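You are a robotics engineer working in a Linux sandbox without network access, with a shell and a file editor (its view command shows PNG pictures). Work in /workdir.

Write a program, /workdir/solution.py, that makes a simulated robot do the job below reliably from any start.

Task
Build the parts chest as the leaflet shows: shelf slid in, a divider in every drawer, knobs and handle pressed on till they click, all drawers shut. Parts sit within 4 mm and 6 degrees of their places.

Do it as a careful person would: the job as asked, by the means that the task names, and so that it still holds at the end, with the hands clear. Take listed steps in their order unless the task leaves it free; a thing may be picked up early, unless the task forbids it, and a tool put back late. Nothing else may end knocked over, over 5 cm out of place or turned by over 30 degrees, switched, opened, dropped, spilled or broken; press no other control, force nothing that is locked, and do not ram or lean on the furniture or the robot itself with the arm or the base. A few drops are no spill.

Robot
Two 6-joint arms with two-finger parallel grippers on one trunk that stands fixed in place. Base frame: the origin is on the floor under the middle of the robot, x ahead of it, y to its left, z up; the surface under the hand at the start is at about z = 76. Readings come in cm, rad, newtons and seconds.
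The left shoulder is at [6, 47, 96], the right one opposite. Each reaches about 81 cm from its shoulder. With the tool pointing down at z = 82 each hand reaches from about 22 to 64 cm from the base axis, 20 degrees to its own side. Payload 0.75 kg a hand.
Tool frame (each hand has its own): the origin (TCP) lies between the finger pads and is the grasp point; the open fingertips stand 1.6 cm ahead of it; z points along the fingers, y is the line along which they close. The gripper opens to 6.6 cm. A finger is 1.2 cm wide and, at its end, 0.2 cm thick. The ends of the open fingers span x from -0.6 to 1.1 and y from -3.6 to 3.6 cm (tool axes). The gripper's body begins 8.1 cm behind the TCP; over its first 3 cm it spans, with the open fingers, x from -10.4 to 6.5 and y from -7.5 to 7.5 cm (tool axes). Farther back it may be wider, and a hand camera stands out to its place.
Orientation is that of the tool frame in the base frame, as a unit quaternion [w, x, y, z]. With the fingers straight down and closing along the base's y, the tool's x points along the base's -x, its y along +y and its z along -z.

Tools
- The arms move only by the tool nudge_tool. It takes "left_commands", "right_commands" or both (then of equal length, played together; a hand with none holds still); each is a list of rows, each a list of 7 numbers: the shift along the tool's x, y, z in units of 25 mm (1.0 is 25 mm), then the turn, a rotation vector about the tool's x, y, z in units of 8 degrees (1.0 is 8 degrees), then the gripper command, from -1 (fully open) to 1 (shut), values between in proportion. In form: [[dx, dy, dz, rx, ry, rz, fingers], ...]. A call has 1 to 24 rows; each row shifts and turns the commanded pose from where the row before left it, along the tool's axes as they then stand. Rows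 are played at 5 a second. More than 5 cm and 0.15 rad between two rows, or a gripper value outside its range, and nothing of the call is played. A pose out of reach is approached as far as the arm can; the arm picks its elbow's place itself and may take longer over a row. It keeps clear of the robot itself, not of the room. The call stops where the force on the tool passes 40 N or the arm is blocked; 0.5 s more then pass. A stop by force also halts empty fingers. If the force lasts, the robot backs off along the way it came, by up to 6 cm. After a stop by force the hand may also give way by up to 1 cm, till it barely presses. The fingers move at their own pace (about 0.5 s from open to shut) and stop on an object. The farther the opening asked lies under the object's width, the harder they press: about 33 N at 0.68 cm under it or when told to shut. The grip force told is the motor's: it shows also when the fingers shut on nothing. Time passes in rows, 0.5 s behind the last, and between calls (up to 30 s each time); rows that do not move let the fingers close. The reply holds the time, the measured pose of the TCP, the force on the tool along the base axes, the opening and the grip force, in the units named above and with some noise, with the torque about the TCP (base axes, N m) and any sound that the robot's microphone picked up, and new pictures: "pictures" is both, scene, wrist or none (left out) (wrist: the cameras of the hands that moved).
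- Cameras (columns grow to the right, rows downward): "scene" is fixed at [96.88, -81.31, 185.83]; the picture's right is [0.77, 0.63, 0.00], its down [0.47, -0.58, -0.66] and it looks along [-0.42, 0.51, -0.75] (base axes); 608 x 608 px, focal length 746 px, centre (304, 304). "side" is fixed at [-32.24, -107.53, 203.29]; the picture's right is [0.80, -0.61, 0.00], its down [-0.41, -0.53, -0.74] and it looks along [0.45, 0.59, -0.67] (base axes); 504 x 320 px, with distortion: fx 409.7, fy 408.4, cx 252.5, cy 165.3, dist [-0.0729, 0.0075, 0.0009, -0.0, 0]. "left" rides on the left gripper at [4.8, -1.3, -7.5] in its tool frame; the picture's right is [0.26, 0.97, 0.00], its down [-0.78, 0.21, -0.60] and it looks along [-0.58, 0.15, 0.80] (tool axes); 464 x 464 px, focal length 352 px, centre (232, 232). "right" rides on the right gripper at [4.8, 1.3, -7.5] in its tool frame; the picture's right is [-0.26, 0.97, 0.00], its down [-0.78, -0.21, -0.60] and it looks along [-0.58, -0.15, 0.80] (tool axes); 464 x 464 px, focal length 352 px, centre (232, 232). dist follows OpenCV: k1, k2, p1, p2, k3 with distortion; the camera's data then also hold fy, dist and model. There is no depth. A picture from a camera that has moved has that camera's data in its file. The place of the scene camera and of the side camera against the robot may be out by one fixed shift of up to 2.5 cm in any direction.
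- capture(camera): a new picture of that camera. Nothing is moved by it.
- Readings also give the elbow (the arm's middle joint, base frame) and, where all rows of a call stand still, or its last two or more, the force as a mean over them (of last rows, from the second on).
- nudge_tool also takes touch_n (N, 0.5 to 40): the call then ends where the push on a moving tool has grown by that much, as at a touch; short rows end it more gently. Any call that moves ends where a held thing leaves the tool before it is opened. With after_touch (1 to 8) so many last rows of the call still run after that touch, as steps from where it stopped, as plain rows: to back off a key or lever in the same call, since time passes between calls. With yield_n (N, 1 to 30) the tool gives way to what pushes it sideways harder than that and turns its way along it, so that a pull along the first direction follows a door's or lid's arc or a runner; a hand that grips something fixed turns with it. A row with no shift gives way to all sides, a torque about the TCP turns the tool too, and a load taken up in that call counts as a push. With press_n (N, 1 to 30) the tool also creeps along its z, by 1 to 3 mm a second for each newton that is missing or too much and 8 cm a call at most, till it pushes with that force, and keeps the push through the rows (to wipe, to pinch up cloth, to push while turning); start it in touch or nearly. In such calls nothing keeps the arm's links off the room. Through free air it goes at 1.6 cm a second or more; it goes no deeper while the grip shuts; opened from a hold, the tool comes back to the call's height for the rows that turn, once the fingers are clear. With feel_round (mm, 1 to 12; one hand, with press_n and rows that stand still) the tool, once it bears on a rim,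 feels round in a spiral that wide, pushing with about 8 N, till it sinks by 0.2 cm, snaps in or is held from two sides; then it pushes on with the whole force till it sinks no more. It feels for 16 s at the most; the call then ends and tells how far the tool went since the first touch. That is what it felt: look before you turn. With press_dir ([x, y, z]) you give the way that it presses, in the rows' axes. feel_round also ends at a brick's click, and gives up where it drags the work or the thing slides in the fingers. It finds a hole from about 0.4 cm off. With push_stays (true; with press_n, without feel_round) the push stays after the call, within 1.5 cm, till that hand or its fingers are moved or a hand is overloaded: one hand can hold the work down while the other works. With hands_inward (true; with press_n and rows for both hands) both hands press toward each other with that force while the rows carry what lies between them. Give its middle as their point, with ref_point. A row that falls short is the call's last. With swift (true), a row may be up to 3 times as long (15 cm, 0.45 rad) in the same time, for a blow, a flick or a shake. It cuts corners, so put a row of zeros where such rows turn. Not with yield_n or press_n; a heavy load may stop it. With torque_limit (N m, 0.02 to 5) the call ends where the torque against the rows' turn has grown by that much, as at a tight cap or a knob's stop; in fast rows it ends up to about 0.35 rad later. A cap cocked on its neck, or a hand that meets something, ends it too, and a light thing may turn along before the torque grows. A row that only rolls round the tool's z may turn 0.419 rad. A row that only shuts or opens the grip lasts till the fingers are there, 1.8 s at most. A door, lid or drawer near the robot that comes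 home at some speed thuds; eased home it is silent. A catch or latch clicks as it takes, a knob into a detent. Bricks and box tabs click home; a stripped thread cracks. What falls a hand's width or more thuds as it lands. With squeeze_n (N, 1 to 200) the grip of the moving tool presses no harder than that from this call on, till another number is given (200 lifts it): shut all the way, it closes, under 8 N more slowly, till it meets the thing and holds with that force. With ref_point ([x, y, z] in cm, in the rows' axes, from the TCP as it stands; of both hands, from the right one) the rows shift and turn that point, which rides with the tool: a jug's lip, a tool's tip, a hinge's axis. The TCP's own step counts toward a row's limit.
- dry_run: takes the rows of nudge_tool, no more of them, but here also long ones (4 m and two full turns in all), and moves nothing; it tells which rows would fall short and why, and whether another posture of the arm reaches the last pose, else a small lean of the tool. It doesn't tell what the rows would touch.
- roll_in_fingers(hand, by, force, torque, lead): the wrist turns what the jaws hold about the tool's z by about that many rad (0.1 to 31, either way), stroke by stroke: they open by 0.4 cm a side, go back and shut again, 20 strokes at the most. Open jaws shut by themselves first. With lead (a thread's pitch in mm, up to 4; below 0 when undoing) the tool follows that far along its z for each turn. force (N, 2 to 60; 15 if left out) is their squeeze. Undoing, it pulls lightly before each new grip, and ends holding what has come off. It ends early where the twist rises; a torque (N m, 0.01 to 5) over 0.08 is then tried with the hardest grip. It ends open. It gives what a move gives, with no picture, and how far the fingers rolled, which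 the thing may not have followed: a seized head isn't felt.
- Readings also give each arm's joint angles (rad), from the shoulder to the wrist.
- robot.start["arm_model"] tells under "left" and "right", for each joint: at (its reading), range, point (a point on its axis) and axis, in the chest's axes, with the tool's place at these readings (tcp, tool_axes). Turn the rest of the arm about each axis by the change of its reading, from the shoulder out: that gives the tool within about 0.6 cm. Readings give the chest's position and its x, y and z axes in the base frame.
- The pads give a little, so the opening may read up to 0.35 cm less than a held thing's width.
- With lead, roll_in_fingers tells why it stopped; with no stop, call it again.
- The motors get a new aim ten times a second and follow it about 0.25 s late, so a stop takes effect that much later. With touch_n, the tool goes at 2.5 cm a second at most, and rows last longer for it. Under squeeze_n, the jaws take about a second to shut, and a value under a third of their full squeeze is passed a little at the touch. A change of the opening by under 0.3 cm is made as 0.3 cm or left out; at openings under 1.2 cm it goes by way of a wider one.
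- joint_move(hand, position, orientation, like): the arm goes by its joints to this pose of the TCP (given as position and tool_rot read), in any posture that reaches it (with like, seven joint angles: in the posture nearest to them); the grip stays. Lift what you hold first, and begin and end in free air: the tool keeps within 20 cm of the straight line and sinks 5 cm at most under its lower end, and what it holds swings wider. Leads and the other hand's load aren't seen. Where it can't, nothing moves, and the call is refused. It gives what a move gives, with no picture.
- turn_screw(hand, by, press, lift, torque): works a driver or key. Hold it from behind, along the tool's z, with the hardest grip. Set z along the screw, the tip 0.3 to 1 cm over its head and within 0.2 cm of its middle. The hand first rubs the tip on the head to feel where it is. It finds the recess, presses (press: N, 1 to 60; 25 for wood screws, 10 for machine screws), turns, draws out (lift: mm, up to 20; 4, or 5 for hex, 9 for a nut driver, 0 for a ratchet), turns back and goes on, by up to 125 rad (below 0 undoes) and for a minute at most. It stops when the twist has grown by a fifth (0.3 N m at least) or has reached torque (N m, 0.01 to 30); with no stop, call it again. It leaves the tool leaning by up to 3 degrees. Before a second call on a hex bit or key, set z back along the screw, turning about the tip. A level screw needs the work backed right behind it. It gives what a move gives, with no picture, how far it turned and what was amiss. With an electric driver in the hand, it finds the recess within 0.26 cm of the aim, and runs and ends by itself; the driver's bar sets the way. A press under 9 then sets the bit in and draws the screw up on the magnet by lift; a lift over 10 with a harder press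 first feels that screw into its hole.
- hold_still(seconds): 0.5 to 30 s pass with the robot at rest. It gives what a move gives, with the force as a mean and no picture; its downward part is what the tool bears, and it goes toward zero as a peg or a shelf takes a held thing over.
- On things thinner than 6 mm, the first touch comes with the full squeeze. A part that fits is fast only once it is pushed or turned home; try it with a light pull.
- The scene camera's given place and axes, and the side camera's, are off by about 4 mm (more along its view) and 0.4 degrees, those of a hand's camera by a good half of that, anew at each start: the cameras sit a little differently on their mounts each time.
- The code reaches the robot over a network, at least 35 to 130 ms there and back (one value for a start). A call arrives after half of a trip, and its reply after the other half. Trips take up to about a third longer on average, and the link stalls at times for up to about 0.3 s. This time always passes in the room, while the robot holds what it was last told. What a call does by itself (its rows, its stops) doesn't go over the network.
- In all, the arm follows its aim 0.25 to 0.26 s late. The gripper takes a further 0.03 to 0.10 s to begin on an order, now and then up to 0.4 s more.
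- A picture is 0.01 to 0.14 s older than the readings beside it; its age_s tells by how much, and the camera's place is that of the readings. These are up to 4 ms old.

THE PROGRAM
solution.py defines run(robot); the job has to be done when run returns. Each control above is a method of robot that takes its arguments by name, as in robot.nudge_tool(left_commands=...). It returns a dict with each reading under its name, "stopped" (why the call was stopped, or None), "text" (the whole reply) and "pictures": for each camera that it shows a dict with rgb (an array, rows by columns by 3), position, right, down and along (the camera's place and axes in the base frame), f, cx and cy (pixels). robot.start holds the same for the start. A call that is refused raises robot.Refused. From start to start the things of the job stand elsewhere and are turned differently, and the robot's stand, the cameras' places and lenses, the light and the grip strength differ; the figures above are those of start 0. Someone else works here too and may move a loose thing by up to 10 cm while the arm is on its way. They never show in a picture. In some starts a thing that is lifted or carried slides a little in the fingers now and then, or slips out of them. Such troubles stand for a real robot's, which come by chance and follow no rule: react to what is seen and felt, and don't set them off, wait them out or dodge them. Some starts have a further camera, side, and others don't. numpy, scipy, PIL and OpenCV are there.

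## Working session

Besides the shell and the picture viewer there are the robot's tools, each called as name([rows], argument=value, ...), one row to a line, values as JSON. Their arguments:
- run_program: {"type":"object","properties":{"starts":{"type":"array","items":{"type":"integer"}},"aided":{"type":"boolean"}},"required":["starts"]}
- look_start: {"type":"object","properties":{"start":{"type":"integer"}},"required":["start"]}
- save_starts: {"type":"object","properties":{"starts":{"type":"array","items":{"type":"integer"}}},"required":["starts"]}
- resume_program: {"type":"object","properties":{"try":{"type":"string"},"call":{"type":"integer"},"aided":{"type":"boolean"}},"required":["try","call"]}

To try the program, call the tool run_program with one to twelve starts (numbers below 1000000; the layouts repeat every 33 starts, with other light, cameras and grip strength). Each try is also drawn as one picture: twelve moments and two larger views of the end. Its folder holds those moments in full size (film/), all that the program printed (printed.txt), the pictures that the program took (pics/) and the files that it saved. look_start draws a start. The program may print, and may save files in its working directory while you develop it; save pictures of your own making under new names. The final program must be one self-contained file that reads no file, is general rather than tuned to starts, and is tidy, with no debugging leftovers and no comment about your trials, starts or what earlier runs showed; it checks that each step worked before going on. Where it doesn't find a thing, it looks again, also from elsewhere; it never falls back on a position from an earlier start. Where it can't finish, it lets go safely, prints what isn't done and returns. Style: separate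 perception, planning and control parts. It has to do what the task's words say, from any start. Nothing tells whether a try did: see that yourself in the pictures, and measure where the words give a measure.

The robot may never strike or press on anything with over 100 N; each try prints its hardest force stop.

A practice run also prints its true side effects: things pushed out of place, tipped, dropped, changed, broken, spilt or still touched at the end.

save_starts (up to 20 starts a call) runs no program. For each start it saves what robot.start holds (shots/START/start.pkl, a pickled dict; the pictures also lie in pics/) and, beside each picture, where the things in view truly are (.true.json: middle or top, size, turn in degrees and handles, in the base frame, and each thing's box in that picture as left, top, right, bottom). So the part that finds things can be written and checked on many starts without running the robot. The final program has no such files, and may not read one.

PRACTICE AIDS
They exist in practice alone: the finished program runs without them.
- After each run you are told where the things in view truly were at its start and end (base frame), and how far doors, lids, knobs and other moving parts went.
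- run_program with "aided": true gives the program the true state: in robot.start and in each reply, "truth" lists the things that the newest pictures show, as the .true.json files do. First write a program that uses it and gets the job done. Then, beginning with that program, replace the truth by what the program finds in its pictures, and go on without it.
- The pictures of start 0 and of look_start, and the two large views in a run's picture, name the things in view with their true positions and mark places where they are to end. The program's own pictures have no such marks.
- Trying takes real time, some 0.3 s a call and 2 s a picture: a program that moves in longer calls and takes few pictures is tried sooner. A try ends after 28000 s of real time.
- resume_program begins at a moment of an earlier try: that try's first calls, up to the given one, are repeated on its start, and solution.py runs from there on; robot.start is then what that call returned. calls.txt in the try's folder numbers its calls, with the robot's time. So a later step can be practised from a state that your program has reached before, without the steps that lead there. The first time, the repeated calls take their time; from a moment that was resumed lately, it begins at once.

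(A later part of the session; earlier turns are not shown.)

run_program(starts=[302,310,311,315,318,321,322,323,325,326,327,329], aided=true)

```text
start 302: the program ran to its end; ended at 2347 s after 1545 calls; force stops 0; side effects: none; picture: runs/033_start302/film.png
truly, at the start (base frame, cm): chest case middle [54.6, -6.0, 81.3], turned -91.0 degrees; ribbed shelf middle [69.1, -32.5, 77.9], turned 59.0 degrees; small steel drawer middle [41.6, 28.9, 77.8], turned -92.0 degrees; drawer divider middle [52.3, -25.1, 78.4], turned -90.0 degrees; small steel drawer middle [47.6, 21.2, 77.8], turned -82.0 degrees; drawer divider middle [52.3, -28.3, 78.4], turned -90.0 degrees; small steel drawer middle [48.0, 13.4, 77.8], turned -84.0 degrees; drawer divider middle [52.3, -31.5, 78.4], turned -90.0 degrees; small steel drawer middle [62.5, 30.8, 77.8], turned -93.0 degrees; drawer divider middle [52.4, -34.7, 78.4], turned -90.0 degrees; small steel drawer middle [58.4, 21.4, 77.8], turned -92.0 degrees; drawer divider middle [52.4, -37.9, 78.4], turned -90.0 degrees; small steel drawer middle [59.3, 11.0, 77.8], turned -80.0 degrees; drawer divider middle [52.4, -41.1, 78.4], turned -90.0 degrees; red knob middle [51.1, 7.7, 76.9], turned 102.0 degrees; red knob middle [69.8, -48.9, 76.8], turned 134.0 degrees
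truly, at the end (base frame, cm): chest case middle [52.5, 4.5, 81.3], turned -88.0 degrees; ribbed shelf middle [52.6, 4.5, 82.2], turned 92.0 degrees; small steel drawer middle [52.4, 10.1, 79.2], turned -88.0 degrees; drawer divider middle [52.9, 4.6, 83.5], turned 2.0 degrees; small steel drawer middle [52.6, 4.5, 79.2], turned -88.0 degrees; small steel drawer middle [52.4, 10.1, 83.5], turned -88.0 degrees; drawer divider middle [53.1, -1.2, 79.2], turned 2.0 degrees; small steel drawer middle [52.8, -1.0, 83.5], turned -88.0 degrees; drawer divider middle [52.7, 10.1, 83.5], turned 2.0 degrees; small steel drawer middle [52.8, -1.2, 79.2], turned -88.0 degrees; drawer divider middle [52.9, 4.6, 79.2], turned -178.0 degrees; small steel drawer middle [52.6, 4.5, 83.5], turned -88.0 degrees; drawer divider middle [52.6, 10.1, 79.2], turned 2.0 degrees; red knob middle [47.8, 9.9, 83.5], turned 92.0 degrees; red knob middle [47.8, 9.9, 79.2], turned 92.0 degrees; red knob middle [48.2, -1.2, 83.5], turned 92.0 degrees
1545 calls 1 failures; left 0

start 310: the program ran to its end; ended at 2237 s after 1528 calls; force stops 0; side effects: none; picture: runs/033_start310/film.png
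truly, at the start (base frame, cm): chest case middle [56.5, -22.8, 81.3], turned 94.0 degrees; ribbed shelf middle [71.5, -47.5, 77.7], turned -161.0 degrees; small steel drawer middle [44.0, 21.4, 77.8], turned -95.0 degrees; drawer divider middle [51.8, -37.9, 78.4], turned -90.0 degrees; small steel drawer middle [42.0, 12.6, 77.8], turned -82.0 degrees; drawer divider middle [51.8, -41.1, 78.4], turned -90.0 degrees; small steel drawer middle [43.2, 4.4, 77.8], turned -87.0 degrees; drawer divider middle [51.8, -44.3, 78.4], turned -90.0 degrees; small steel drawer middle [59.0, 21.8, 77.8], turned -69.0 degrees; drawer divider middle [51.8, -47.5, 78.4], turned -90.0 degrees; small steel drawer middle [57.0, 12.9, 77.8], turned -85.0 degrees; drawer divider middle [51.8, -50.7, 78.4], turned -90.0 degrees; small steel drawer middle [58.2, -1.9, 77.8], turned -91.0 degrees; drawer divider middle [51.9, -53.9, 78.4], turned -90.0 degrees; red knob middle [47.6, -21.8, 76.8], turned 144.0 degrees; red knob middle [39.6, -42.3, 76.8], turned -57.0 degrees
truly, at the end (base frame, cm): chest case middle [54.9, -0.8, 81.3], turned -97.0 degrees; ribbed shelf middle [54.9, -0.9, 82.2], turned -97.0 degrees; small steel drawer middle [55.6, 4.7, 79.2], turned -97.0 degrees; drawer divider middle [54.5, -6.4, 79.2], turned -7.0 degrees; small steel drawer middle [54.9, -0.7, 79.2], turned -97.0 degrees; drawer divider middle [55.8, 4.6, 79.2], turned -7.0 degrees; small steel drawer middle [54.2, -6.4, 83.5], turned -97.0 degrees; drawer divider middle [55.9, 4.6, 83.5], turned -7.0 degrees; small steel drawer middle [55.6, 4.7, 83.5], turned -97.0 degrees; drawer divider middle [54.5, -6.4, 83.5], turned -7.0 degrees; small steel drawer middle [54.2, -6.4, 79.2], turned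 -97.0 degrees; drawer divider middle [55.2, -0.7, 79.2], turned 173.0 degrees; small steel drawer middle [54.9, -0.9, 83.5], turned -97.0 degrees; drawer divider middle [55.2, -0.9, 83.5], turned -7.0 degrees; red knob middle [49.6, -5.9, 79.2], turned -97.0 degrees; red knob middle [51.0, 5.2, 79.2], turned 83.0 degrees
1528 calls 0 failures; left 0

start 311: the program ran to its end; ended at 2580 s after 1695 calls; force stops 0; side effects: none; picture: runs/033_start311/film.png
truly, at the start (base frame, cm): chest case middle [58.1, -7.1, 81.3], turned -95.0 degrees; ribbed shelf middle [68.1, -34.8, 78.1], turned 51.0 degrees; small steel drawer middle [44.8, 33.5, 77.8], turned -86.0 degrees; drawer divider middle [51.2, -22.6, 78.4], turned -91.0 degrees; small steel drawer middle [44.1, 22.7, 77.8], turned -108.0 degrees; drawer divider middle [51.2, -25.8, 78.4], turned -91.0 degrees; small steel drawer middle [48.0, 14.0, 77.8], turned -101.0 degrees; drawer divider middle [51.1, -29.0, 78.4], turned -91.0 degrees; small steel drawer middle [67.9, 33.1, 77.8], turned -122.0 degrees; drawer divider middle [51.1, -32.2, 78.4], turned -91.0 degrees; small steel drawer middle [60.5, 22.6, 77.8], turned -70.0 degrees; drawer divider middle [51.0, -35.3, 78.4], turned -91.0 degrees; small steel drawer middle [59.5, 10.5, 77.8], turned -109.0 degrees; drawer divider middle [51.0, -38.5, 78.4], turned -91.0 degrees; red knob middle [36.8, -3.2, 76.8], turned -161.0 degrees; red knob middle [39.0, 8.2, 76.9], turned 88.0 degrees
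truly, at the end (base frame, cm): chest case middle [59.8, 6.3, 81.3], turned -91.0 degrees; ribbed shelf middle [59.8, 6.2, 82.2], turned 89.0 degrees; small steel drawer middle [59.9, 11.7, 83.5], turned -91.0 degrees; drawer divider middle [60.1, 0.7, 79.2], turned 179.0 degrees; small steel drawer middle [59.8, 6.3, 79.2], turned -91.0 degrees; drawer divider middle [60.2, 11.8, 79.2], turned -1.0 degrees; small steel drawer middle [59.8, 6.2, 83.5], turned -91.0 degrees; drawer divider middle [60.0, 0.7, 83.5], turned -1.0 degrees; small steel drawer middle [59.8, 0.6, 79.2], turned -91.0 degrees; drawer divider middle [60.2, 11.7, 83.5], turned 179.0 degrees; small steel drawer middle [59.9, 11.8, 79.2], turned -91.0 degrees; drawer divider middle [60.1, 6.2, 83.5], turned -1.0 degrees; small steel drawer middle [59.7, 0.7, 83.5], turned -91.0 degrees; drawer divider middle [60.1, 6.2, 79.2], turned -1.0 degrees; red knob middle [55.1, 0.7, 83.5], turned -91.0 degrees; red knob middle [55.1, 0.7, 79.2], turned -91.0 degrees
1695 calls 2 failures; left 0

start 315: the program ran to its end; ended at 2578 s after 1676 calls; force stops 0; side effects: none; picture: runs/033_start315/film.png
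truly, at the start (base frame, cm): chest case middle [50.7, 6.1, 81.3], turned 94.0 degrees; ribbed shelf middle [68.1, -33.2, 77.9], turned 93.0 degrees; small steel drawer middle [45.3, 44.3, 77.8], turned -102.0 degrees; drawer divider middle [52.6, -13.9, 78.4], turned -88.0 degrees; small steel drawer middle [42.1, 34.1, 77.8], turned -86.0 degrees; drawer divider middle [52.7, -17.1, 78.4], turned -88.0 degrees; small steel drawer middle [41.8, 21.1, 77.8], turned -75.0 degrees; drawer divider middle [52.8, -20.3, 78.4], turned -88.0 degrees; small steel drawer middle [70.9, 42.3, 77.8], turned -114.0 degrees; drawer divider middle [52.9, -23.5, 78.4], turned -88.0 degrees; small steel drawer middle [56.5, 29.8, 77.8], turned -89.0 degrees; drawer divider middle [53.0, -26.7, 78.4], turned -88.0 degrees; small steel drawer middle [52.5, 19.6, 77.8], turned -92.0 degrees; drawer divider middle [53.1, -29.9, 78.4], turned -88.0 degrees; red knob middle [58.6, 6.8, 76.8], turned -81.0 degrees; red knob middle [48.9, -39.3, 76.9], turned 4.0 degrees
truly, at the end (base frame, cm): chest case middle [52.1, 0.3, 81.3], turned -98.0 degrees; ribbed shelf middle [52.1, 0.3, 82.2], turned 82.0 degrees; small steel drawer middle [51.4, -5.3, 83.5], turned -98.0 degrees; drawer divider middle [53.2, 5.7, 83.5], turned -8.0 degrees; small steel drawer middle [52.2, 0.4, 79.2], turned -98.0 degrees; drawer divider middle [51.7, -5.3, 79.2], turned -8.0 degrees; small steel drawer middle [52.2, 0.2, 83.5], turned -98.0 degrees; drawer divider middle [51.7, -5.3, 83.5], turned 172.0 degrees; small steel drawer middle [52.9, 5.8, 83.5], turned -98.0 degrees; drawer divider middle [52.4, 0.4, 79.2], turned 172.0 degrees; small steel drawer middle [52.9, 5.9, 79.2], turned -98.0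 degrees; drawer divider middle [53.2, 5.9, 79.2], turned -8.0 degrees; small steel drawer middle [51.4, -5.3, 79.2], turned -98.0 degrees; drawer divider middle [52.4, 0.1, 83.5], turned -8.0 degrees; red knob middle [48.4, 6.5, 83.5], turned 82.0 degrees; red knob middle [46.8, -4.6, 79.2], turned 82.0 degrees
1676 calls 1 failures; left 0

start 318: the program ran to its end; ended at 2725 s after 1843 calls; force stops 0; side effects: none; picture: runs/033_start318/film.png
truly, at the start (base frame, cm): chest case middle [59.7, 8.1, 81.3], turned -10.0 degrees; ribbed shelf middle [76.9, -28.9, 77.7], turned -111.0 degrees; small steel drawer middle [51.3, 38.2, 77.8], turned -83.0 degrees; drawer divider middle [55.3, -18.8, 78.4], turned -75.0 degrees; small steel drawer middle [53.1, 29.4, 77.8], turned -93.0 degrees; drawer divider middle [56.1, -21.9, 78.4], turned -75.0 degrees; small steel drawer middle [47.4, 19.4, 77.8], turned -110.0 degrees; drawer divider middle [56.9, -24.9, 78.4], turned -75.0 degrees; small steel drawer middle [63.2, 37.8, 77.8], turned -70.0 degrees; drawer divider middle [57.8, -28.0, 78.4], turned -75.0 degrees; small steel drawer middle [64.8, 28.0, 77.8], turned -96.0 degrees; drawer divider middle [58.6, -31.1, 78.4], turned -75.0 degrees; small steel drawer middle [62.4, 19.3, 77.8], turned -78.0 degrees; drawer divider middle [59.5, -34.2, 78.4], turned -75.0 degrees; red knob middle [54.1, -8.3, 76.8], turned 164.0 degrees; red knob middle [59.5, -3.9, 76.8], turned -110.0 degrees
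truly, at the end (base frame, cm): chest case middle [56.7, 5.4, 81.3], turned -83.0 degrees; ribbed shelf middle [56.6, 5.4, 82.2], turned -83.0 degrees; small steel drawer middle [56.7, 5.4, 83.5], turned -83.0 degrees; drawer divider middle [56.9, 5.5, 79.2], turned 7.0 degrees; small steel drawer middle [57.3, -0.3, 79.2], turned -84.0 degrees; drawer divider middle [56.9, 5.4, 83.5], turned 7.0 degrees; small steel drawer middle [56.1, 11.0, 79.2], turned -83.0 degrees; drawer divider middle [57.7, -0.3, 79.2], turned 5.0 degrees; small steel drawer middle [56.6, 5.4, 79.2], turned -83.0 degrees; drawer divider middle [56.2, 11.1, 83.5], turned 7.0 degrees; small steel drawer middle [57.3, -0.1, 83.5], turned -83.0 degrees; drawer divider middle [57.6, 0.0, 83.5], turned 6.0 degrees; small steel drawer middle [56.0, 11.0, 83.5], turned -83.0 degrees; drawer divider middle [56.3, 11.1, 79.2], turned -173.0 degrees; red knob middle [52.8, -0.8, 79.2], turned 96.0 degrees; red knob middle [52.7, -0.6, 83.5], turned 97.0 degrees
1843 calls 0 failures; left 0

start 321: the program ran to its end; ended at 2283 s after 1488 calls; force stops 0; side effects: none; picture: runs/033_start321/film.png
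truly, at the start (base frame, cm): chest case middle [52.7, -14.3, 81.3], turned 92.0 degrees; ribbed shelf middle [72.5, -44.0, 77.8], turned 144.0 degrees; small steel drawer middle [44.7, 22.8, 77.8], turned -54.0 degrees; drawer divider middle [54.1, -32.7, 78.4], turned -98.0 degrees; small steel drawer middle [43.0, 12.1, 77.8], turned -97.0 degrees; drawer divider middle [53.6, -35.9, 78.4], turned -98.0 degrees; small steel drawer middle [47.2, 0.2, 77.8], turned -101.0 degrees; drawer divider middle [53.2, -39.0, 78.4], turned -98.0 degrees; small steel drawer middle [59.4, 23.6, 77.8], turned -118.0 degrees; drawer divider middle [52.8, -42.2, 78.4], turned -98.0 degrees; small steel drawer middle [57.1, 12.5, 77.8], turned -71.0 degrees; drawer divider middle [52.3, -45.4, 78.4], turned -98.0 degrees; small steel drawer middle [58.2, 2.8, 77.8], turned -79.0 degrees; drawer divider middle [51.9, -48.5, 78.4], turned -98.0 degrees; red knob middle [54.3, -59.3, 76.8], turned 102.0 degrees; red knob middle [36.8, -53.2, 76.8], turned 172.0 degrees
truly, at the end (base frame, cm): chest case middle [53.5, -0.8, 81.3], turned -112.0 degrees; ribbed shelf middle [53.5, -0.9, 82.2], turned 68.0 degrees; small steel drawer middle [53.5, -0.8, 83.5], turned -112.0 degrees; drawer divider middle [55.9, 4.1, 83.5], turned -22.0 degrees; small steel drawer middle [51.4, -5.9, 79.2], turned -113.0 degrees; drawer divider middle [53.8, -0.7, 79.2], turned -22.0 degrees; small steel drawer middle [51.4, -6.0, 83.5], turned -112.0 degrees; drawer divider middle [55.9, 4.4, 79.2], turned -22.0 degrees; small steel drawer middle [55.6, 4.5, 79.2], turned -112.0 degrees; drawer divider middle [53.7, -1.0, 83.5], turned 157.0 degrees; small steel drawer middle [53.6, -0.7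, 79.2], turned -112.0 degrees; drawer divider middle [51.6, -6.1, 79.2], turned -23.0 degrees; small steel drawer middle [55.6, 4.2, 83.5], turned -112.0 degrees; red knob middle [47.1, -4.2, 83.5], turned -112.0 degrees; red knob middle [49.3, 1.0, 79.2], turned -112.0 degrees; red knob middle [51.3, 6.0, 83.5], turned 68.0 degrees
1488 calls 1 failures; left 0

start 322: the program ran to its end; ended at 2507 s after 1624 calls; force stops 0; side effects: none; picture: runs/033_start322/film.png
truly, at the start (base frame, cm): chest case middle [53.6, -3.4, 81.3], turned 65.0 degrees; ribbed shelf middle [64.8, -37.1, 78.3], turned -83.0 degrees; small steel drawer middle [47.1, 31.1, 77.8], turned -109.0 degrees; drawer divider middle [50.3, -22.8, 78.4], turned -85.0 degrees; small steel drawer middle [43.3, 21.1, 77.8], turned -93.0 degrees; drawer divider middle [50.6, -25.9, 78.4], turned -85.0 degrees; small steel drawer middle [46.3, 10.9, 77.8], turned -90.0 degrees; drawer divider middle [50.8, -29.1, 78.4], turned -85.0 degrees; small steel drawer middle [61.1, 34.8, 77.8], turned -111.0 degrees; drawer divider middle [51.1, -32.3, 78.4], turned -85.0 degrees; small steel drawer middle [54.0, 19.8, 77.8], turned -89.0 degrees; drawer divider middle [51.4, -35.5, 78.4], turned -85.0 degrees; small steel drawer middle [57.5, 11.4, 77.8], turned -95.0 degrees; drawer divider middle [51.6, -38.7, 78.4], turned -85.0 degrees; red knob middle [38.1, -38.5, 76.8], turned -125.0 degrees; red knob middle [39.1, 5.7, 76.8], turned -110.0 degrees
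truly, at the end (base frame, cm): chest case middle [53.8, 9.2, 81.3], turned -97.0 degrees; ribbed shelf middle [53.7, 9.3, 82.2], turned -97.0 degrees; small steel drawer middle [53.7, 9.4, 83.5], turned -96.0 degrees; drawer divider middle [53.4, 3.6, 79.2], turned -8.0 degrees; small steel drawer middle [54.5, 14.8, 79.2], turned -97.0 degrees; drawer divider middle [54.9, 14.7, 83.5], turned -7.0 degrees; small steel drawer middle [53.8, 9.3, 79.2], turned -97.0 degrees; drawer divider middle [54.1, 9.3, 83.5], turned -7.0 degrees; small steel drawer middle [54.5, 14.8, 83.5], turned -97.0 degrees; drawer divider middle [53.4, 3.9, 83.5], turned -7.0 degrees; small steel drawer middle [53.1, 3.8, 83.5], turned -97.0 degrees; drawer divider middle [54.8, 14.8, 79.2], turned -7.0 degrees; small steel drawer middle [53.1, 3.7, 79.2], turned -98.0 degrees; drawer divider middle [54.1, 9.3, 79.2], turned -7.0 degrees; red knob middle [49.9, 15.3, 79.2], turned 83.0 degrees; red knob middle [48.5, 4.3, 79.2], turned 82.0 degrees
1624 calls 2 failures; left 0

start 323: the program ran to its end; ended at 2654 s after 1847 calls; force stops 0; side effects: none; picture: runs/033_start323/film.png
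truly, at the start (base frame, cm): chest case middle [55.4, -14.9, 81.3], turned -98.0 degrees; ribbed shelf middle [63.0, -45.0, 78.3], turned -90.0 degrees; small steel drawer middle [45.0, 25.1, 77.8], turned -59.0 degrees; drawer divider middle [50.7, -39.3, 78.4], turned -80.0 degrees; small steel drawer middle [44.3, 13.5, 77.8], turned -77.0 degrees; drawer divider middle [51.2, -42.4, 78.4], turned -80.0 degrees; small steel drawer middle [41.8, -1.1, 77.8], turned -88.0 degrees; drawer divider middle [51.8, -45.6, 78.4], turned -80.0 degrees; small steel drawer middle [63.7, 24.2, 77.8], turned -103.0 degrees; drawer divider middle [52.4, -48.7, 78.4], turned -80.0 degrees; small steel drawer middle [56.4, 13.2, 77.8], turned -92.0 degrees; drawer divider middle [52.9, -51.9, 78.4], turned -80.0 degrees; small steel drawer middle [54.8, 2.3, 77.8], turned -94.0 degrees; drawer divider middle [53.5, -55.0, 78.4], turned -80.0 degrees; red knob middle [42.1, -24.9, 76.8], turned 102.0 degrees; red knob middle [37.8, -53.9, 76.8], turned -152.0 degrees
truly, at the end (base frame, cm): chest case middle [51.4, 2.1, 81.3], turned -98.0 degrees; ribbed shelf middle [51.4, 2.0, 82.2], turned -97.0 degrees; small steel drawer middle [52.3, 7.5, 83.5], turned -98.0 degrees; drawer divider middle [51.0, -3.6, 83.5], turned -8.0 degrees; small steel drawer middle [50.7, -3.5, 83.5], turned -98.0 degrees; drawer divider middle [51.8, 2.0, 83.5], turned -8.0 degrees; small steel drawer middle [51.5, 2.2, 79.2], turned -98.0 degrees; drawer divider middle [50.9, -3.5, 79.2], turned -9.0 degrees; small steel drawer middle [50.7, -3.5, 79.2], turned -99.0 degrees; drawer divider middle [51.8, 2.1, 79.2], turned 172.0 degrees; small steel drawer middle [52.3, 7.7, 79.2], turned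 -98.0 degrees; drawer divider middle [52.5, 7.7, 79.2], turned -8.0 degrees; small steel drawer middle [51.5, 2.1, 83.5], turned -98.0 degrees; drawer divider middle [52.5, 7.5, 83.5], turned 172.0 degrees; red knob middle [46.9, 2.7, 83.5], turned 82.0 degrees; red knob middle [46.1, -2.8, 79.2], turned -99.0 degrees
1847 calls 1 failures; left 0

start 325: the program ran to its end; ended at 4203 s after 2421 calls; force stops 0; side effects: none; picture: runs/033_start325/film.png
truly, at the start (base frame, cm): chest case middle [54.9, -6.7, 81.3], turned -100.0 degrees; ribbed shelf middle [66.5, -34.0, 78.3], turned -72.0 degrees; small steel drawer middle [42.6, 29.5, 77.8], turned -87.0 degrees; drawer divider middle [50.5, -27.7, 78.4], turned -82.0 degrees; small steel drawer middle [43.9, 22.1, 77.8], turned -92.0 degrees; drawer divider middle [50.9, -30.9, 78.4], turned -82.0 degrees; small steel drawer middle [46.7, 11.0, 77.8], turned -63.0 degrees; drawer divider middle [51.3, -34.0, 78.4], turned -82.0 degrees; small steel drawer middle [62.4, 32.9, 77.8], turned -126.0 degrees; drawer divider middle [51.7, -37.2, 78.4], turned -82.0 degrees; small steel drawer middle [58.4, 23.5, 77.8], turned -87.0 degrees; drawer divider middle [52.1, -40.4, 78.4], turned -82.0 degrees; small steel drawer middle [57.5, 10.7, 77.8], turned -88.0 degrees; drawer divider middle [52.6, -43.5, 78.4], turned -82.0 degrees; red knob middle [39.2, -26.0, 76.8], turned -151.0 degrees; red knob middle [42.0, -48.7, 76.8], turned -179.0 degrees
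truly, at the end (base frame, cm): chest case middle [52.2, 2.3, 81.3], turned -93.0 degrees; ribbed shelf middle [52.3, 2.3, 82.2], turned -93.0 degrees; small steel drawer middle [52.3, 2.4, 79.2], turned -93.0 degrees; drawer divider middle [52.6, 2.3, 79.2], turned -4.0 degrees; small steel drawer middle [52.3, 2.4, 83.5], turned -93.0 degrees; drawer divider middle [52.5, 2.3, 83.5], turned -3.0 degrees; small steel drawer middle [52.6, 7.9, 79.2], turned -93.0 degrees; drawer divider middle [52.3, -3.3, 83.5], turned -3.0 degrees; small steel drawer middle [51.9, -3.2, 83.5], turned -93.0 degrees; drawer divider middle [52.2, -3.3, 79.2], turned -4.0 degrees; small steel drawer middle [52.6, 7.9, 83.5], turned -93.0 degrees; drawer divider middle [52.9, 7.8, 83.5], turned -3.0 degrees; small steel drawer middle [51.9, -3.3, 79.2], turned -94.0 degrees; drawer divider middle [52.9, 7.8, 79.2], turned 177.0 degrees; red knob middle [48.0, 8.1, 79.2], turned -93.0 degrees; red knob middle [48.0, 8.1, 83.5], turned -93.0 degrees
2421 calls 13 failures; left 2

start 326: the program ran to its end; ended at 2306 s after 1509 calls; force stops 0; side effects: none; picture: runs/033_start326/film.png
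truly, at the start (base frame, cm): chest case middle [54.2, 0.5, 81.3], turned -174.0 degrees; ribbed shelf middle [65.2, -47.3, 77.7], turned 98.0 degrees; small steel drawer middle [47.7, 34.7, 77.8], turned -57.0 degrees; drawer divider middle [52.8, -27.7, 78.4], turned -92.0 degrees; small steel drawer middle [46.1, 21.7, 77.8], turned -82.0 degrees; drawer divider middle [52.7, -30.9, 78.4], turned -92.0 degrees; small steel drawer middle [44.8, 12.0, 77.8], turned -81.0 degrees; drawer divider middle [52.6, -34.1, 78.4], turned -92.0 degrees; small steel drawer middle [65.7, 34.2, 77.8], turned -53.0 degrees; drawer divider middle [52.4, -37.3, 78.4], turned -92.0 degrees; small steel drawer middle [59.6, 22.4, 77.8], turned -77.0 degrees; drawer divider middle [52.3, -40.5, 78.4], turned -92.0 degrees; small steel drawer middle [57.8, 11.7, 77.8], turned -84.0 degrees; drawer divider middle [52.2, -43.7, 78.4], turned -92.0 degrees; red knob middle [37.4, -33.0, 76.8], turned -71.0 degrees; red knob middle [63.3, -9.6, 76.8], turned -174.0 degrees
truly, at the end (base frame, cm): chest case middle [51.2, 5.9, 81.3], turned -89.0 degrees; ribbed shelf middle [51.2, 5.9, 82.2], turned 91.0 degrees; small steel drawer middle [51.2, 6.0, 83.5], turned -89.0 degrees; drawer divider middle [51.5, 11.7, 79.2], turned 1.0 degrees; small steel drawer middle [51.2, 11.5, 83.5], turned -89.0 degrees; drawer divider middle [51.6, 0.2, 79.2], turned 1.0 degrees; small steel drawer middle [51.3, 0.3, 83.5], turned -89.0 degrees; drawer divider middle [51.5, 6.0, 79.2], turned 1.0 degrees; small steel drawer middle [51.2, 11.6, 79.2], turned -89.0 degrees; drawer divider middle [51.6, 0.3, 83.5], turned 1.0 degrees; small steel drawer middle [51.2, 6.0, 79.2], turned -89.0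 degrees; drawer divider middle [51.5, 6.0, 83.5], turned 1.0 degrees; small steel drawer middle [51.3, 0.2, 79.2], turned -89.0 degrees; drawer divider middle [51.5, 11.4, 83.5], turned -180.0 degrees; red knob middle [46.6, 6.0, 83.5], turned -89.0 degrees; red knob middle [46.6, 11.6, 79.2], turned 91.0 degrees
1509 calls 1 failures; left 0

start 327: the program ran to its end; ended at 2780 s after 1784 calls; force stops 0; side effects: none; picture: runs/033_start327/film.png
truly, at the start (base frame, cm): chest case middle [56.7, 3.9, 81.3], turned -109.0 degrees; ribbed shelf middle [65.7, -28.7, 78.3], turned 128.0 degrees; small steel drawer middle [44.1, 39.8, 77.8], turned -66.0 degrees; drawer divider middle [52.6, -21.2, 78.4], turned -93.0 degrees; small steel drawer middle [41.9, 29.7, 77.8], turned -107.0 degrees; drawer divider middle [52.4, -24.4, 78.4], turned -93.0 degrees; small steel drawer middle [41.1, 18.0, 77.8], turned -93.0 degrees; drawer divider middle [52.3, -27.6, 78.4], turned -93.0 degrees; small steel drawer middle [61.5, 37.7, 77.8], turned -97.0 degrees; drawer divider middle [52.1, -30.8, 78.4], turned -93.0 degrees; small steel drawer middle [55.9, 28.7, 77.8], turned -85.0 degrees; drawer divider middle [52.0, -34.0, 78.4], turned -93.0 degrees; small steel drawer middle [56.1, 18.5, 77.8], turned -103.0 degrees; drawer divider middle [51.8, -37.1, 78.4], turned -93.0 degrees; red knob middle [49.7, -43.5, 76.8], turned 146.0 degrees; red knob middle [68.6, -43.3, 76.9], turned 94.0 degrees
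truly, at the end (base frame, cm): chest case middle [57.1, 2.1, 81.3], turned -99.0 degrees; ribbed shelf middle [57.2, 2.0, 82.2], turned 81.0 degrees; small steel drawer middle [58.1, 7.7, 83.5], turned -99.0 degrees; drawer divider middle [57.5, 2.2, 79.2], turned -9.0 degrees; small steel drawer middle [56.2, -3.4, 83.5], turned -99.0 degrees; drawer divider middle [58.4, 7.6, 83.5], turned 171.0 degrees; small steel drawer middle [57.2, 2.1, 83.5], turned -99.0 degrees; drawer divider middle [58.3, 7.5, 79.2], turned -9.0 degrees; small steel drawer middle [57.2, 2.2, 79.2], turned -99.0 degrees; drawer divider middle [56.6, -3.5, 79.2], turned -9.0 degrees; small steel drawer middle [56.3, -3.5, 79.2], turned -99.0 degrees; drawer divider middle [56.6, -3.4, 83.5], turned 170.0 degrees; small steel drawer middle [58.0, 7.6, 79.2], turned -99.0 degrees; drawer divider middle [57.5, 2.1, 83.5], turned 171.0 degrees; red knob middle [52.6, 2.9, 79.2], turned 81.0 degrees; red knob middle [53.5, 8.3, 79.2], turned 81.0 degrees
1784 calls 3 failures; left 0

start 329: the program ran to its end; ended at 2317 s after 1549 calls; force stops 0; side effects: none; picture: runs/033_start329/film.png
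truly, at the start (base frame, cm): chest case middle [54.6, 0.3, 81.3], turned 110.0 degrees; ribbed shelf middle [72.3, -29.3, 77.7], turned -18.0 degrees; small steel drawer middle [42.9, 37.5, 77.8], turned -107.0 degrees; drawer divider middle [54.0, -21.2, 78.4], turned -99.0 degrees; small steel drawer middle [44.9, 28.3, 77.8], turned -96.0 degrees; drawer divider middle [53.5, -24.3, 78.4], turned -99.0 degrees; small steel drawer middle [44.6, 20.4, 77.8], turned -85.0 degrees; drawer divider middle [53.0, -27.5, 78.4], turned -99.0 degrees; small steel drawer middle [56.8, 38.3, 77.8], turned -116.0 degrees; drawer divider middle [52.5, -30.6, 78.4], turned -99.0 degrees; small steel drawer middle [58.1, 28.7, 77.8], turned -90.0 degrees; drawer divider middle [52.0, -33.8, 78.4], turned -99.0 degrees; small steel drawer middle [58.1, 18.8, 77.8], turned -70.0 degrees; drawer divider middle [51.5, -37.0, 78.4], turned -99.0 degrees; red knob middle [43.7, -12.3, 76.8], turned -114.0 degrees; red knob middle [37.3, -18.7, 76.9], turned -164.0 degrees
truly, at the end (base frame, cm): chest case middle [54.5, -1.8, 81.3], turned -96.0 degrees; ribbed shelf middle [54.5, -1.9, 82.2], turned -96.0 degrees; small steel drawer middle [54.5, -1.8, 79.2], turned -97.0 degrees; drawer divider middle [55.5, 3.6, 83.5], turned 174.0 degrees; small steel drawer middle [55.2, 3.8, 79.2], turned -96.0 degrees; drawer divider middle [54.1, -7.5, 83.5], turned 173.0 degrees; small steel drawer middle [54.5, -1.9, 83.5], turned -96.0 degrees; drawer divider middle [54.8, -1.8, 79.2], turned 174.0 degrees; small steel drawer middle [53.9, -7.5, 83.5], turned -97.0 degrees; drawer divider middle [54.2, -7.4, 79.2], turned 173.0 degrees; small steel drawer middle [53.9, -7.5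, 79.2], turned -96.0 degrees; drawer divider middle [55.4, 3.7, 79.2], turned 174.0 degrees; small steel drawer middle [55.2, 3.6, 83.5], turned -96.0 degrees; drawer divider middle [54.8, -2.0, 83.5], turned 174.0 degrees; red knob middle [50.0, -1.4, 83.5], turned 84.0 degrees; red knob middle [50.6, 4.1, 83.5], turned 84.0 degrees
1549 calls 0 failures; left 0
```

```bash
cd /workdir/dev; ls; ls /workdir/runs | tail -15; tail -30 /workdir/runs/033_start325/printed.txt
```

```text
ba.py
base0.py
build.py
cal004.pkl
cal31.pkl
crop.py
devtail.py
dv.py
e1.py
e10.py
e11.py
e2.py
e20.py
e3.py
e4.py
e5.py
e6.py
e7.py
e8.py
e9.py
ed.py
final.py
fit1.py
fit2.py
fv.py
fv2.py
holds.pkl
kin0.py
kn.py
kn2.py
kv.py
lay.py
lg.sh
lib.py
mont.py
plot.py
pv.py
show.py
show.sh
sim.py
simall.sh
simv.py
src
src_023
src_024
src_025
src_027
src_028
src_029
src_032
src_033
src_pre_tidy
sub.py
sv.py
t.py
t1.py
t_arr.py
t_aud.py
t_cal.py
t_cal2.py
t_cal3.py
t_calls.py
t_case.py
t_chk.py
t_clut.py
t_crop.py
t_dbg.py
t_de.py
t_drop.py
t_edge.py
t_en.py
t_entry.py
t_face.py
t_find.py
t_h.py
t_h2.py
t_hd.py
t_hf.py
t_hf2.py
t_hm.py
t_hold.py
t_hold2.py
t_hold3.py
t_hold4.py
t_hr.py
t_hs.py
t_ht.py
t_hw.py
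t_k.py
t_k2.py
t_k277.py
t_kn.py
t_kt.py
t_kv.py
t_kw.py
t_meet.py
t_mouth.py
t_ov.py
t_plan.py
t_plate.py
t_press.py
t_redo.py
t_right.py
t_rows.py
t_seat.py
t_sh.py
t_su.py
t_take.py
t_top.py
t_ud.py
t_ud2.py
t_w.py
t_when.py
t_wide.py
t_worlds.py
t_x.py
top.py
032_start284
032_start286
032_start287
033_start302
033_start310
033_start311
033_start315
033_start318
033_start321
033_start322
033_start323
033_start325
033_start326
033_start327
033_start329
2421 calls 13 failures; left 2
```

```bash
cd /workdir/dev; cat lg.sh; cat src/80*; 
```

```text
#!/bin/bash
# lg.sh RUN [from to [level]]  level 0: steps, 1: +takes, 2: +details, 3: all
case ${4:-1} in
0) P='FAILURE\|NOPATH\|MAKE\|Trace\|Error';;
1) P='FAILURE\|NOPATH\|MAKE\|Trace\|Error\|TAKE\|PUT\|=====\|PUSH HOME\|peek';;
2) P='FAILURE\|NOPATH\|MAKE\|Trace\|Error\|TAKE\|PUT\|=====\|PUSH\|ENTERED\|seated\|measure\|hold \|found\|SLID\|DOWN\|closed\|FACING\|MEET';;
*) P='.';;
esac
cat /workdir/runs/$1/log.txt | awk -v a=${2:-0} -v b=${3:-99999} '{n=substr($1,2)+0; if(n>=a&&n<=b)print}' | grep "$P" | sed -E 's/(\.[0-9]{2})[0-9]+/\1/g;s/  */ /g;s/\[ /[/g;s/ \]/]/g;s/-?0\.( |\])/0\1/g;s/ None$//;s/===== /= /;s/^\[([0-9]+)\]/\1/' | cut -c1-${W:-140}
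# ---------------------------------------------------------------------------
# Control: the steps of the leaflet
# ---------------------------------------------------------------------------

HOME = 0.25
KNOB_FORCES, HANDLE_FORCES = (7, 13, 16.5, 19), (6, 13, 20, 26, 31, 36)
PATIENCE, MOST_STEPS = 7, 120


class Builder(Worker):
    """Fits the parts together."""

    def __init__(self, rig):
        super().__init__(rig)
        self.stations = Stations(self.world, self.left.arm, self.right.arm)
        self.checked, self.trouble = False, None

    def loose(self, shape, without=None):
        """The things of a shape that are not fitted anywhere and have no part of some other shape."""
        things = [thing for thing in self.world.all(shape) if not thing.parts(without)]
        if not things:
            raise Failure(f"no {shape.name} is found")
        return things

    @property
    def case(self):
        return self.loose(CASE)[0]

    def choose(self, things, worth):
        """The thing to do a step with. It counts as having failed until the step is done."""
        thing = self.stations.readiest(things, worth)
        thing.setbacks += 1
        return thing

    def gauge(self, part, target, view):
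        """Measures how far a part is from being home; returns its target's frame as seen, or None."""
        frame = self.measure(target, view)
        short = fit_seated(part, target, frame, WAYS_IN[part.shape], view)
        if short is None:
            return None
        part.home = short < HOME and part.shape is not HANDLE
        part.frame = shifted(part.seat, -WAYS_IN[part.shape] * max(short, 0.0))
        return frame

    def push_home(self, part, target):
        """Pushes a part with the shut fingertips until it is seen, or for the handle heard, to be home."""
        ways, unseen = [(arm, push) for arm in self.free_arms for push in PUSHES[part.shape]], 0
        self.open_up(target, lambda relief, frames: push_costs(ways, part, relief, frames).min(1))
        for aside in (0, 0, 2.3, -2.3, 0):
            costs = push_costs(ways, part, self.relief(target), target.frame[None])[0]
            if costs.min() == np.inf:
                raise NoWay(f"no way to push the {part.shape.name} home")
            arm, push = ways[costs.argmin()]
            hand = self.rig.hands[arm.side]
            log("PUSH HOME", part.shape.name, hand.side, push.yaw, push.pitch, push.lean, costs.min())
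            lookout = target.frame @ push_poses(part, push)[0]
            frame = self.gauge(part, target, self.travel_and_look(hand, lookout, FULL_OPENING))
            if part.home:
                return
            if frame is None:
                arm.setbacks[push] += 1
                unseen += 1
                if unseen == 3:
                    self.world.unfit(part, target)
                    break
                continue
            frame = frame @ pose(Y * aside * (part.shape is HANDLE))
            lookout, start, end = (frame @ tool for tool in push_poses(part, push))
            hand.open_to(0)
            hand.steer(start, 0.12, 4)
            if part.shape is HANDLE:
                hand.bear([shifted(start, -0.6 * Z)], 0.5)
                part.home = self.press([hand], -Z, apply(hand.tool, FINGERTIP), HANDLE_FORCES)
            else:
                hand.bear([end], 0.5)
                log("pushed", dd(end, hand.tool))
            part.frame = part.seat
            hand.follow([straight(hand.tool, start, 2.0), straight(start, lookout, 2.0)])
            if part.home:
                return
        raise Failure(f"the {part.shape.name} does not go home")

    def slide_in(self, hand, seat, entry, slant=0.0):
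        """Sets the part in a hand into the case's front, as deep as the fingers can follow."""
        part, case = hand.held, self.case
        docking = Docking(self, hand, case, slanted(part.shape, seat, slant), X, X * part.shape.high[0])
        mouth = mouth_depth(part.shape, seat)
        self.travel(hand, docking.goal(entry[0][2] * Z - X * (mouth + 1.6)))
        if part.shape is SHELF:
            side = self.other(hand).arm.sign
            sights = [(CASE_FRONT - back, side * 8.2, seat[2, 3] + z) for back in (0.1, 1.5) for z in (0.7, 2, 3.5)]
            docking.post_watcher([-X * mouth, -X * 2], sights, [(1, -0.5 * side, -0.5)])
        docking.enter(mouth, entry, 0.5)
        docking.seat, short = seat, shortfall(seat @ inverse(hand.hold), hand.grip.opening)
        stops = [entry[-1][2] * (Z + share * Z) / 2 - X * (short + share * (mouth - entry[-1][0] - short))
                 for share in np.linspace(0.9, 0, 10)]
        stops = list(itertools.takewhile(docking.reaches, stops))
        docking.move(*stops[:1], *stops[1:][-1:])
        docking.sight(0.25)
        log("SLID", docking.offset(), -short)
        if -docking.offset()[0] > mouth - part.shape.high[0] - 0.5:
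            raise Failure(f"the {part.shape.name} sticks in the case")
        docking.leave(-docking.offset()[0], *np.array([(-0.2, 0, 1.0), (-3.0, 0, 3.0)]) @ case.frame[:3, :3].T)

    def set_upright(self, drawer):
        """One that lies upside down is first stood on its back."""
        for least in (-0.7, UPRIGHT):
            self.shift(drawer, lambda relief, frames: np.where(frames[:, 2, 2] < least, np.inf, 0.0))

    def fit_shelf(self):
        """Afterward the bench is looked over again, for what the shelf and the case have hidden."""
        shelf, case = self.loose(SHELF)[0], self.case
        case.setbacks += 1
        self.shift(case, self.stations.case_for_shelf)
        hand = self.fetch(shelf, self.stations.shelf_ways(self.relief(case, shelf), case))
        if hand.grip.yaw:
            hand.hold = turned(hand.hold)
        self.slide_in(hand, SHELF_SEAT, SHELF_ENTRY)
        self.regroup()

    def divider_ways(self, hand):
        """The divider that the hand holds or can best take, and the ways to take it."""
        if hand.held:
            return hand.held, [(hand.arm, hand.grip, 0.0)]
        divider = self.choose(self.loose(DIVIDER), lambda relief, frames: np.full(1, np.inf))
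        costs = grip_costs(hand.arm, self.relief(divider), divider.frame[None], DIVIDER_GRIPS)[0]
        if costs.min() == np.inf:
            self.make_room_at(divider, functools.partial(readiness, [(hand.arm, grip, 0.0) for grip in DIVIDER_GRIPS]))
        return divider, finite_ways(hand.arm, DIVIDER_GRIPS, costs)

    def store_drawers(self):
        """Clears the middle of the bench of the drawers that wait for their knobs."""
        for drawer in self.world.all(DRAWER):
            if drawer.fitted and not drawer.parts(KNOB) and drawer.frame[1, 3] < STORE_Y - 2:
                self.shift(drawer, self.stations.stored(self.stations.holding_ways))

    def fit_divider(self):
        hand = self.right
        self.store_drawers()
        divider, ways = self.divider_ways(hand)
        if not ways:
            return

        def worth(relief, frames):
            return self.stations.dividing_costs(ways, relief, frames).min(1)

        drawer = self.choose(self.loose(DRAWER, DIVIDER), worth)
        self.shift(drawer, worth)
        relief = self.relief(drawer, divider)
        if not hand.held:
            self.take(hand, divider, ways[self.stations.dividing_costs(ways, relief, drawer.frame[None]).argmin()][1])
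        seat = twins(DIVIDER_SEAT)[divider_costs(hand.arm, relief, drawer.frame[None], hand.grip).argmin()]
        mouth = DRAWER_TOP - GROOVE[2]
        docking = Docking(self, hand, drawer, seat, -Z, 0 * Z)
        self.travel(hand, docking.goal(Z * (mouth + 1.5)))
        sights = [(GROOVE[0] + x, y, DRAWER_TOP + 0.2) for x in (-0.5, 0.5) for y in (-2.4, 0, 2.4)]
        docking.post_watcher([Z * mouth, 0 * Z], sights, [(1, 0, -0.7), (-1, 0, -0.7)])
        evidence = [facing_evidence(drawer, docking.anchor if view.arm is hand.arm else drawer.frame, [view],
                                    self.blockers(view, drawer)) for view in docking.sight(0.3)]
        log("FACING", np.round(evidence, 1))
        if sum(evidence) < 0:
            drawer.frame, docking.anchor, docking.seat = map(turned, (drawer.frame, docking.anchor, seat))
        docking.enter(mouth, [0.35 * Z, -1.3 * Z], 0.25)
        docking.move(-Z * 0.05, step=0.5)
        log("DOWN", docking.offset())
        docking.leave(HOME, hovering(hand.tool)[:3, 3] - hand.tool[:3, 3])
        self.gauge(divider, drawer, self.rig.views(hand.open_to(FULL_OPENING, pictures="wrist"))[0])

    def fit_knob(self):
        stations = self.stations
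        for_holding = functools.partial(readiness, stations.holding_ways)
        for_pressing = functools.partial(readiness, stations.knob_ways)
        drawer = self.choose(self.loose(DRAWER, KNOB), for_holding)
        self.shift(drawer, for_holding)
        knob = self.choose(self.loose(KNOB), for_pressing)
        self.shift(knob, for_pressing)
        self.shift(drawer, for_holding)
        presser = self.fetch(knob, stations.knob_ways)
        holder, grip = self.best_way(drawer, stations.holding_ways)
        frame, seat = plan_meeting(holder.arm, presser.arm, self.relief(drawer), grip.pose, presser.grip.pose)
        log("MEET", desc(frame), dd(KNOB_SEAT, seat))
        waiting = frame @ seat @ presser.grip.pose
        self.travel(presser, shifted(waiting, Y * (-18 - waiting[1, 3]) + Z))
        self.take(holder, drawer, grip)
        self.check_hold(holder, self.travel_and_look(holder, frame @ inverse(holder.hold)))
        docking = Docking(self, presser, drawer, seat, X, X * PIN_LENGTH)
        self.travel(presser, docking.goal(-X * 4))
        docking.sight(0.25)
        docking.steer(-X * (PIN_LENGTH + 1.5))
        for _ in docking.attempts(PIN_LENGTH, [-0.35 * X, 0.6 * X], 0.3):
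            if docking.press(KNOB_FORCES, 5 * DEG):
                break
            fingers = apply(inverse(presser.hold), finger_points(round(presser.opening, 1)))
            if fingers[np.abs(fingers[:, 2]) < 2.5, 0].max() > 0:
                raise Failure("the knob has slid too far back between the fingers")
        docking.seat = KNOB_SEAT
        docking.leave(0, Z - 5 * drawer.frame[:3, 0])
        self.park(presser)
        self.put_down(holder, stations.stored(stations.sliding_ways))

    def fit_drawer(self):
        case = self.case
        if not case.parts(DRAWER):
            self.shift(case, self.stations.case_for_drawers)
        for part in case.fitted:
            if not part.home:
                return self.push_home(part, case)
        bay = next(bay for bay in BAYS if all(part.seat is not bay for part in case.fitted))
        ways = self.stations.bay_ways(self.relief(case), case, bay)
        if not ways:
            return self.open_up(case, lambda relief, frames: slide_costs(
                self.left.arm, relief, frames, DRAWER, [bay], SLIDING_GRIPS).min(1))
        drawer = self.choose(self.loose(DRAWER), functools.partial(readiness, ways))
        self.slide_in(self.fetch(drawer, ways), bay, *bay_entry(bay))

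    def fit_handle(self):
        handle, case = self.loose(HANDLE)[0], self.case
        self.open_up(case, self.stations.case_for_handle)
        relief = self.relief(handle)
        hand = self.fetch(handle, self.stations.handle_ways(relief, case))
        seat = twins(HANDLE_SEAT)[handle_costs(hand.arm, relief, case.frame[None], hand.grip).argmin()]
        docking = Docking(self, hand, case, seat, -Z, *[(0, y, -HANDLE_PIN) for y in (-SOCKET_Y, SOCKET_Y)])
        self.travel(hand, docking.goal(Z * 3))
        sights = [(x, y, SOCKET_TOP + 0.4) for x in (-0.6, 0.6) for y in (-SOCKET_Y, SOCKET_Y)]
        gripped = np.sign((seat @ inverse(hand.hold))[1, 3])
        docking.post_watcher([Z, 0 * Z], sights, [(x, gripped, -0.65) for x in (-0.5, 0.5)])
        docking.sight(0.3)
        docking.enter(HANDLE_PIN, [0.35 * Z, -0.5 * Z], 0.35)
        clicked = docking.press(HANDLE_FORCES[:2])
        back = -hand.tool[:3, 2]
        docking.leave(0 if clicked else HOME, 2 * back * (1, 1, 0), Z + 4.5 * back)

    def check_drawers(self):
        """Has every drawer looked at once more."""
        for drawer in self.case.parts(DRAWER):
            drawer.home = False
        self.checked = True

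    def undone(self):
        """The steps that are left, each with its name, in the leaflet's order."""
        holders = self.world.things + self.world.lost
        holders += [part for thing in holders for part in thing.parts(DRAWER)]
        steps = [("setting a drawer upright", functools.partial(self.set_upright, thing))
                 for thing in self.world.things if thing.askew and thing not in self.held]
        for shape, step in ((SHELF, self.fit_shelf), (DIVIDER, self.fit_divider), (KNOB, self.fit_knob),
                            (DRAWER, self.fit_drawer), (HANDLE, self.fit_handle)):
            fitted = [(part, target) for target in holders for part in target.parts(shape)]
            steps += [(f"pushing a {shape.name} home", functools.partial(self.push_home, part, target))
                      for part, target in fitted if not part.home and not part.shaken]
            steps += [(f"fitting a {shape.name}", step)] * (STOCK[shape] - len(fitted))
        return steps + [("checking that the drawers are shut", self.check_drawers)] * (not self.checked)

    def build(self):
        """Does the steps one by one. After a failure it looks the bench over and goes on from what it finds."""
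        failures, recovery = 0, self.survey
        for _ in range(MOST_STEPS):
            if not self.undone() or failures >= PATIENCE:
                return
            try:
                if recovery:
                    recovery()
                _, step = self.undone()[0]
                log("=====", _)
                step()
                failures, recovery = 0, None
                self.forget_setbacks()
            except MISHAPS as mishap:
                log("FAILURE", mishap, where(), "" if isinstance(mishap, Failure) else "NUMERIC")
                failures, self.trouble = failures + 1, mishap
                recovery = self.regroup if self.world.edge else self.survey

    def forget_setbacks(self):
        self.world.shunned.clear()
        for hand in self.hands:
            hand.arm.setbacks.clear()
        for thing in self.world.things:
            thing.setbacks = 0


def run(robot):
    builder = Builder(Rig(robot))
    builder.build()
    builder.let_go()
    left = collections.Counter(name for name, _ in builder.undone())
    if left:
        print("Not done:", ", ".join(f"{name} ({count})" for name, count in left.items()))
        print("Last trouble:", builder.trouble)
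    else:
        print("The chest is built.")
```

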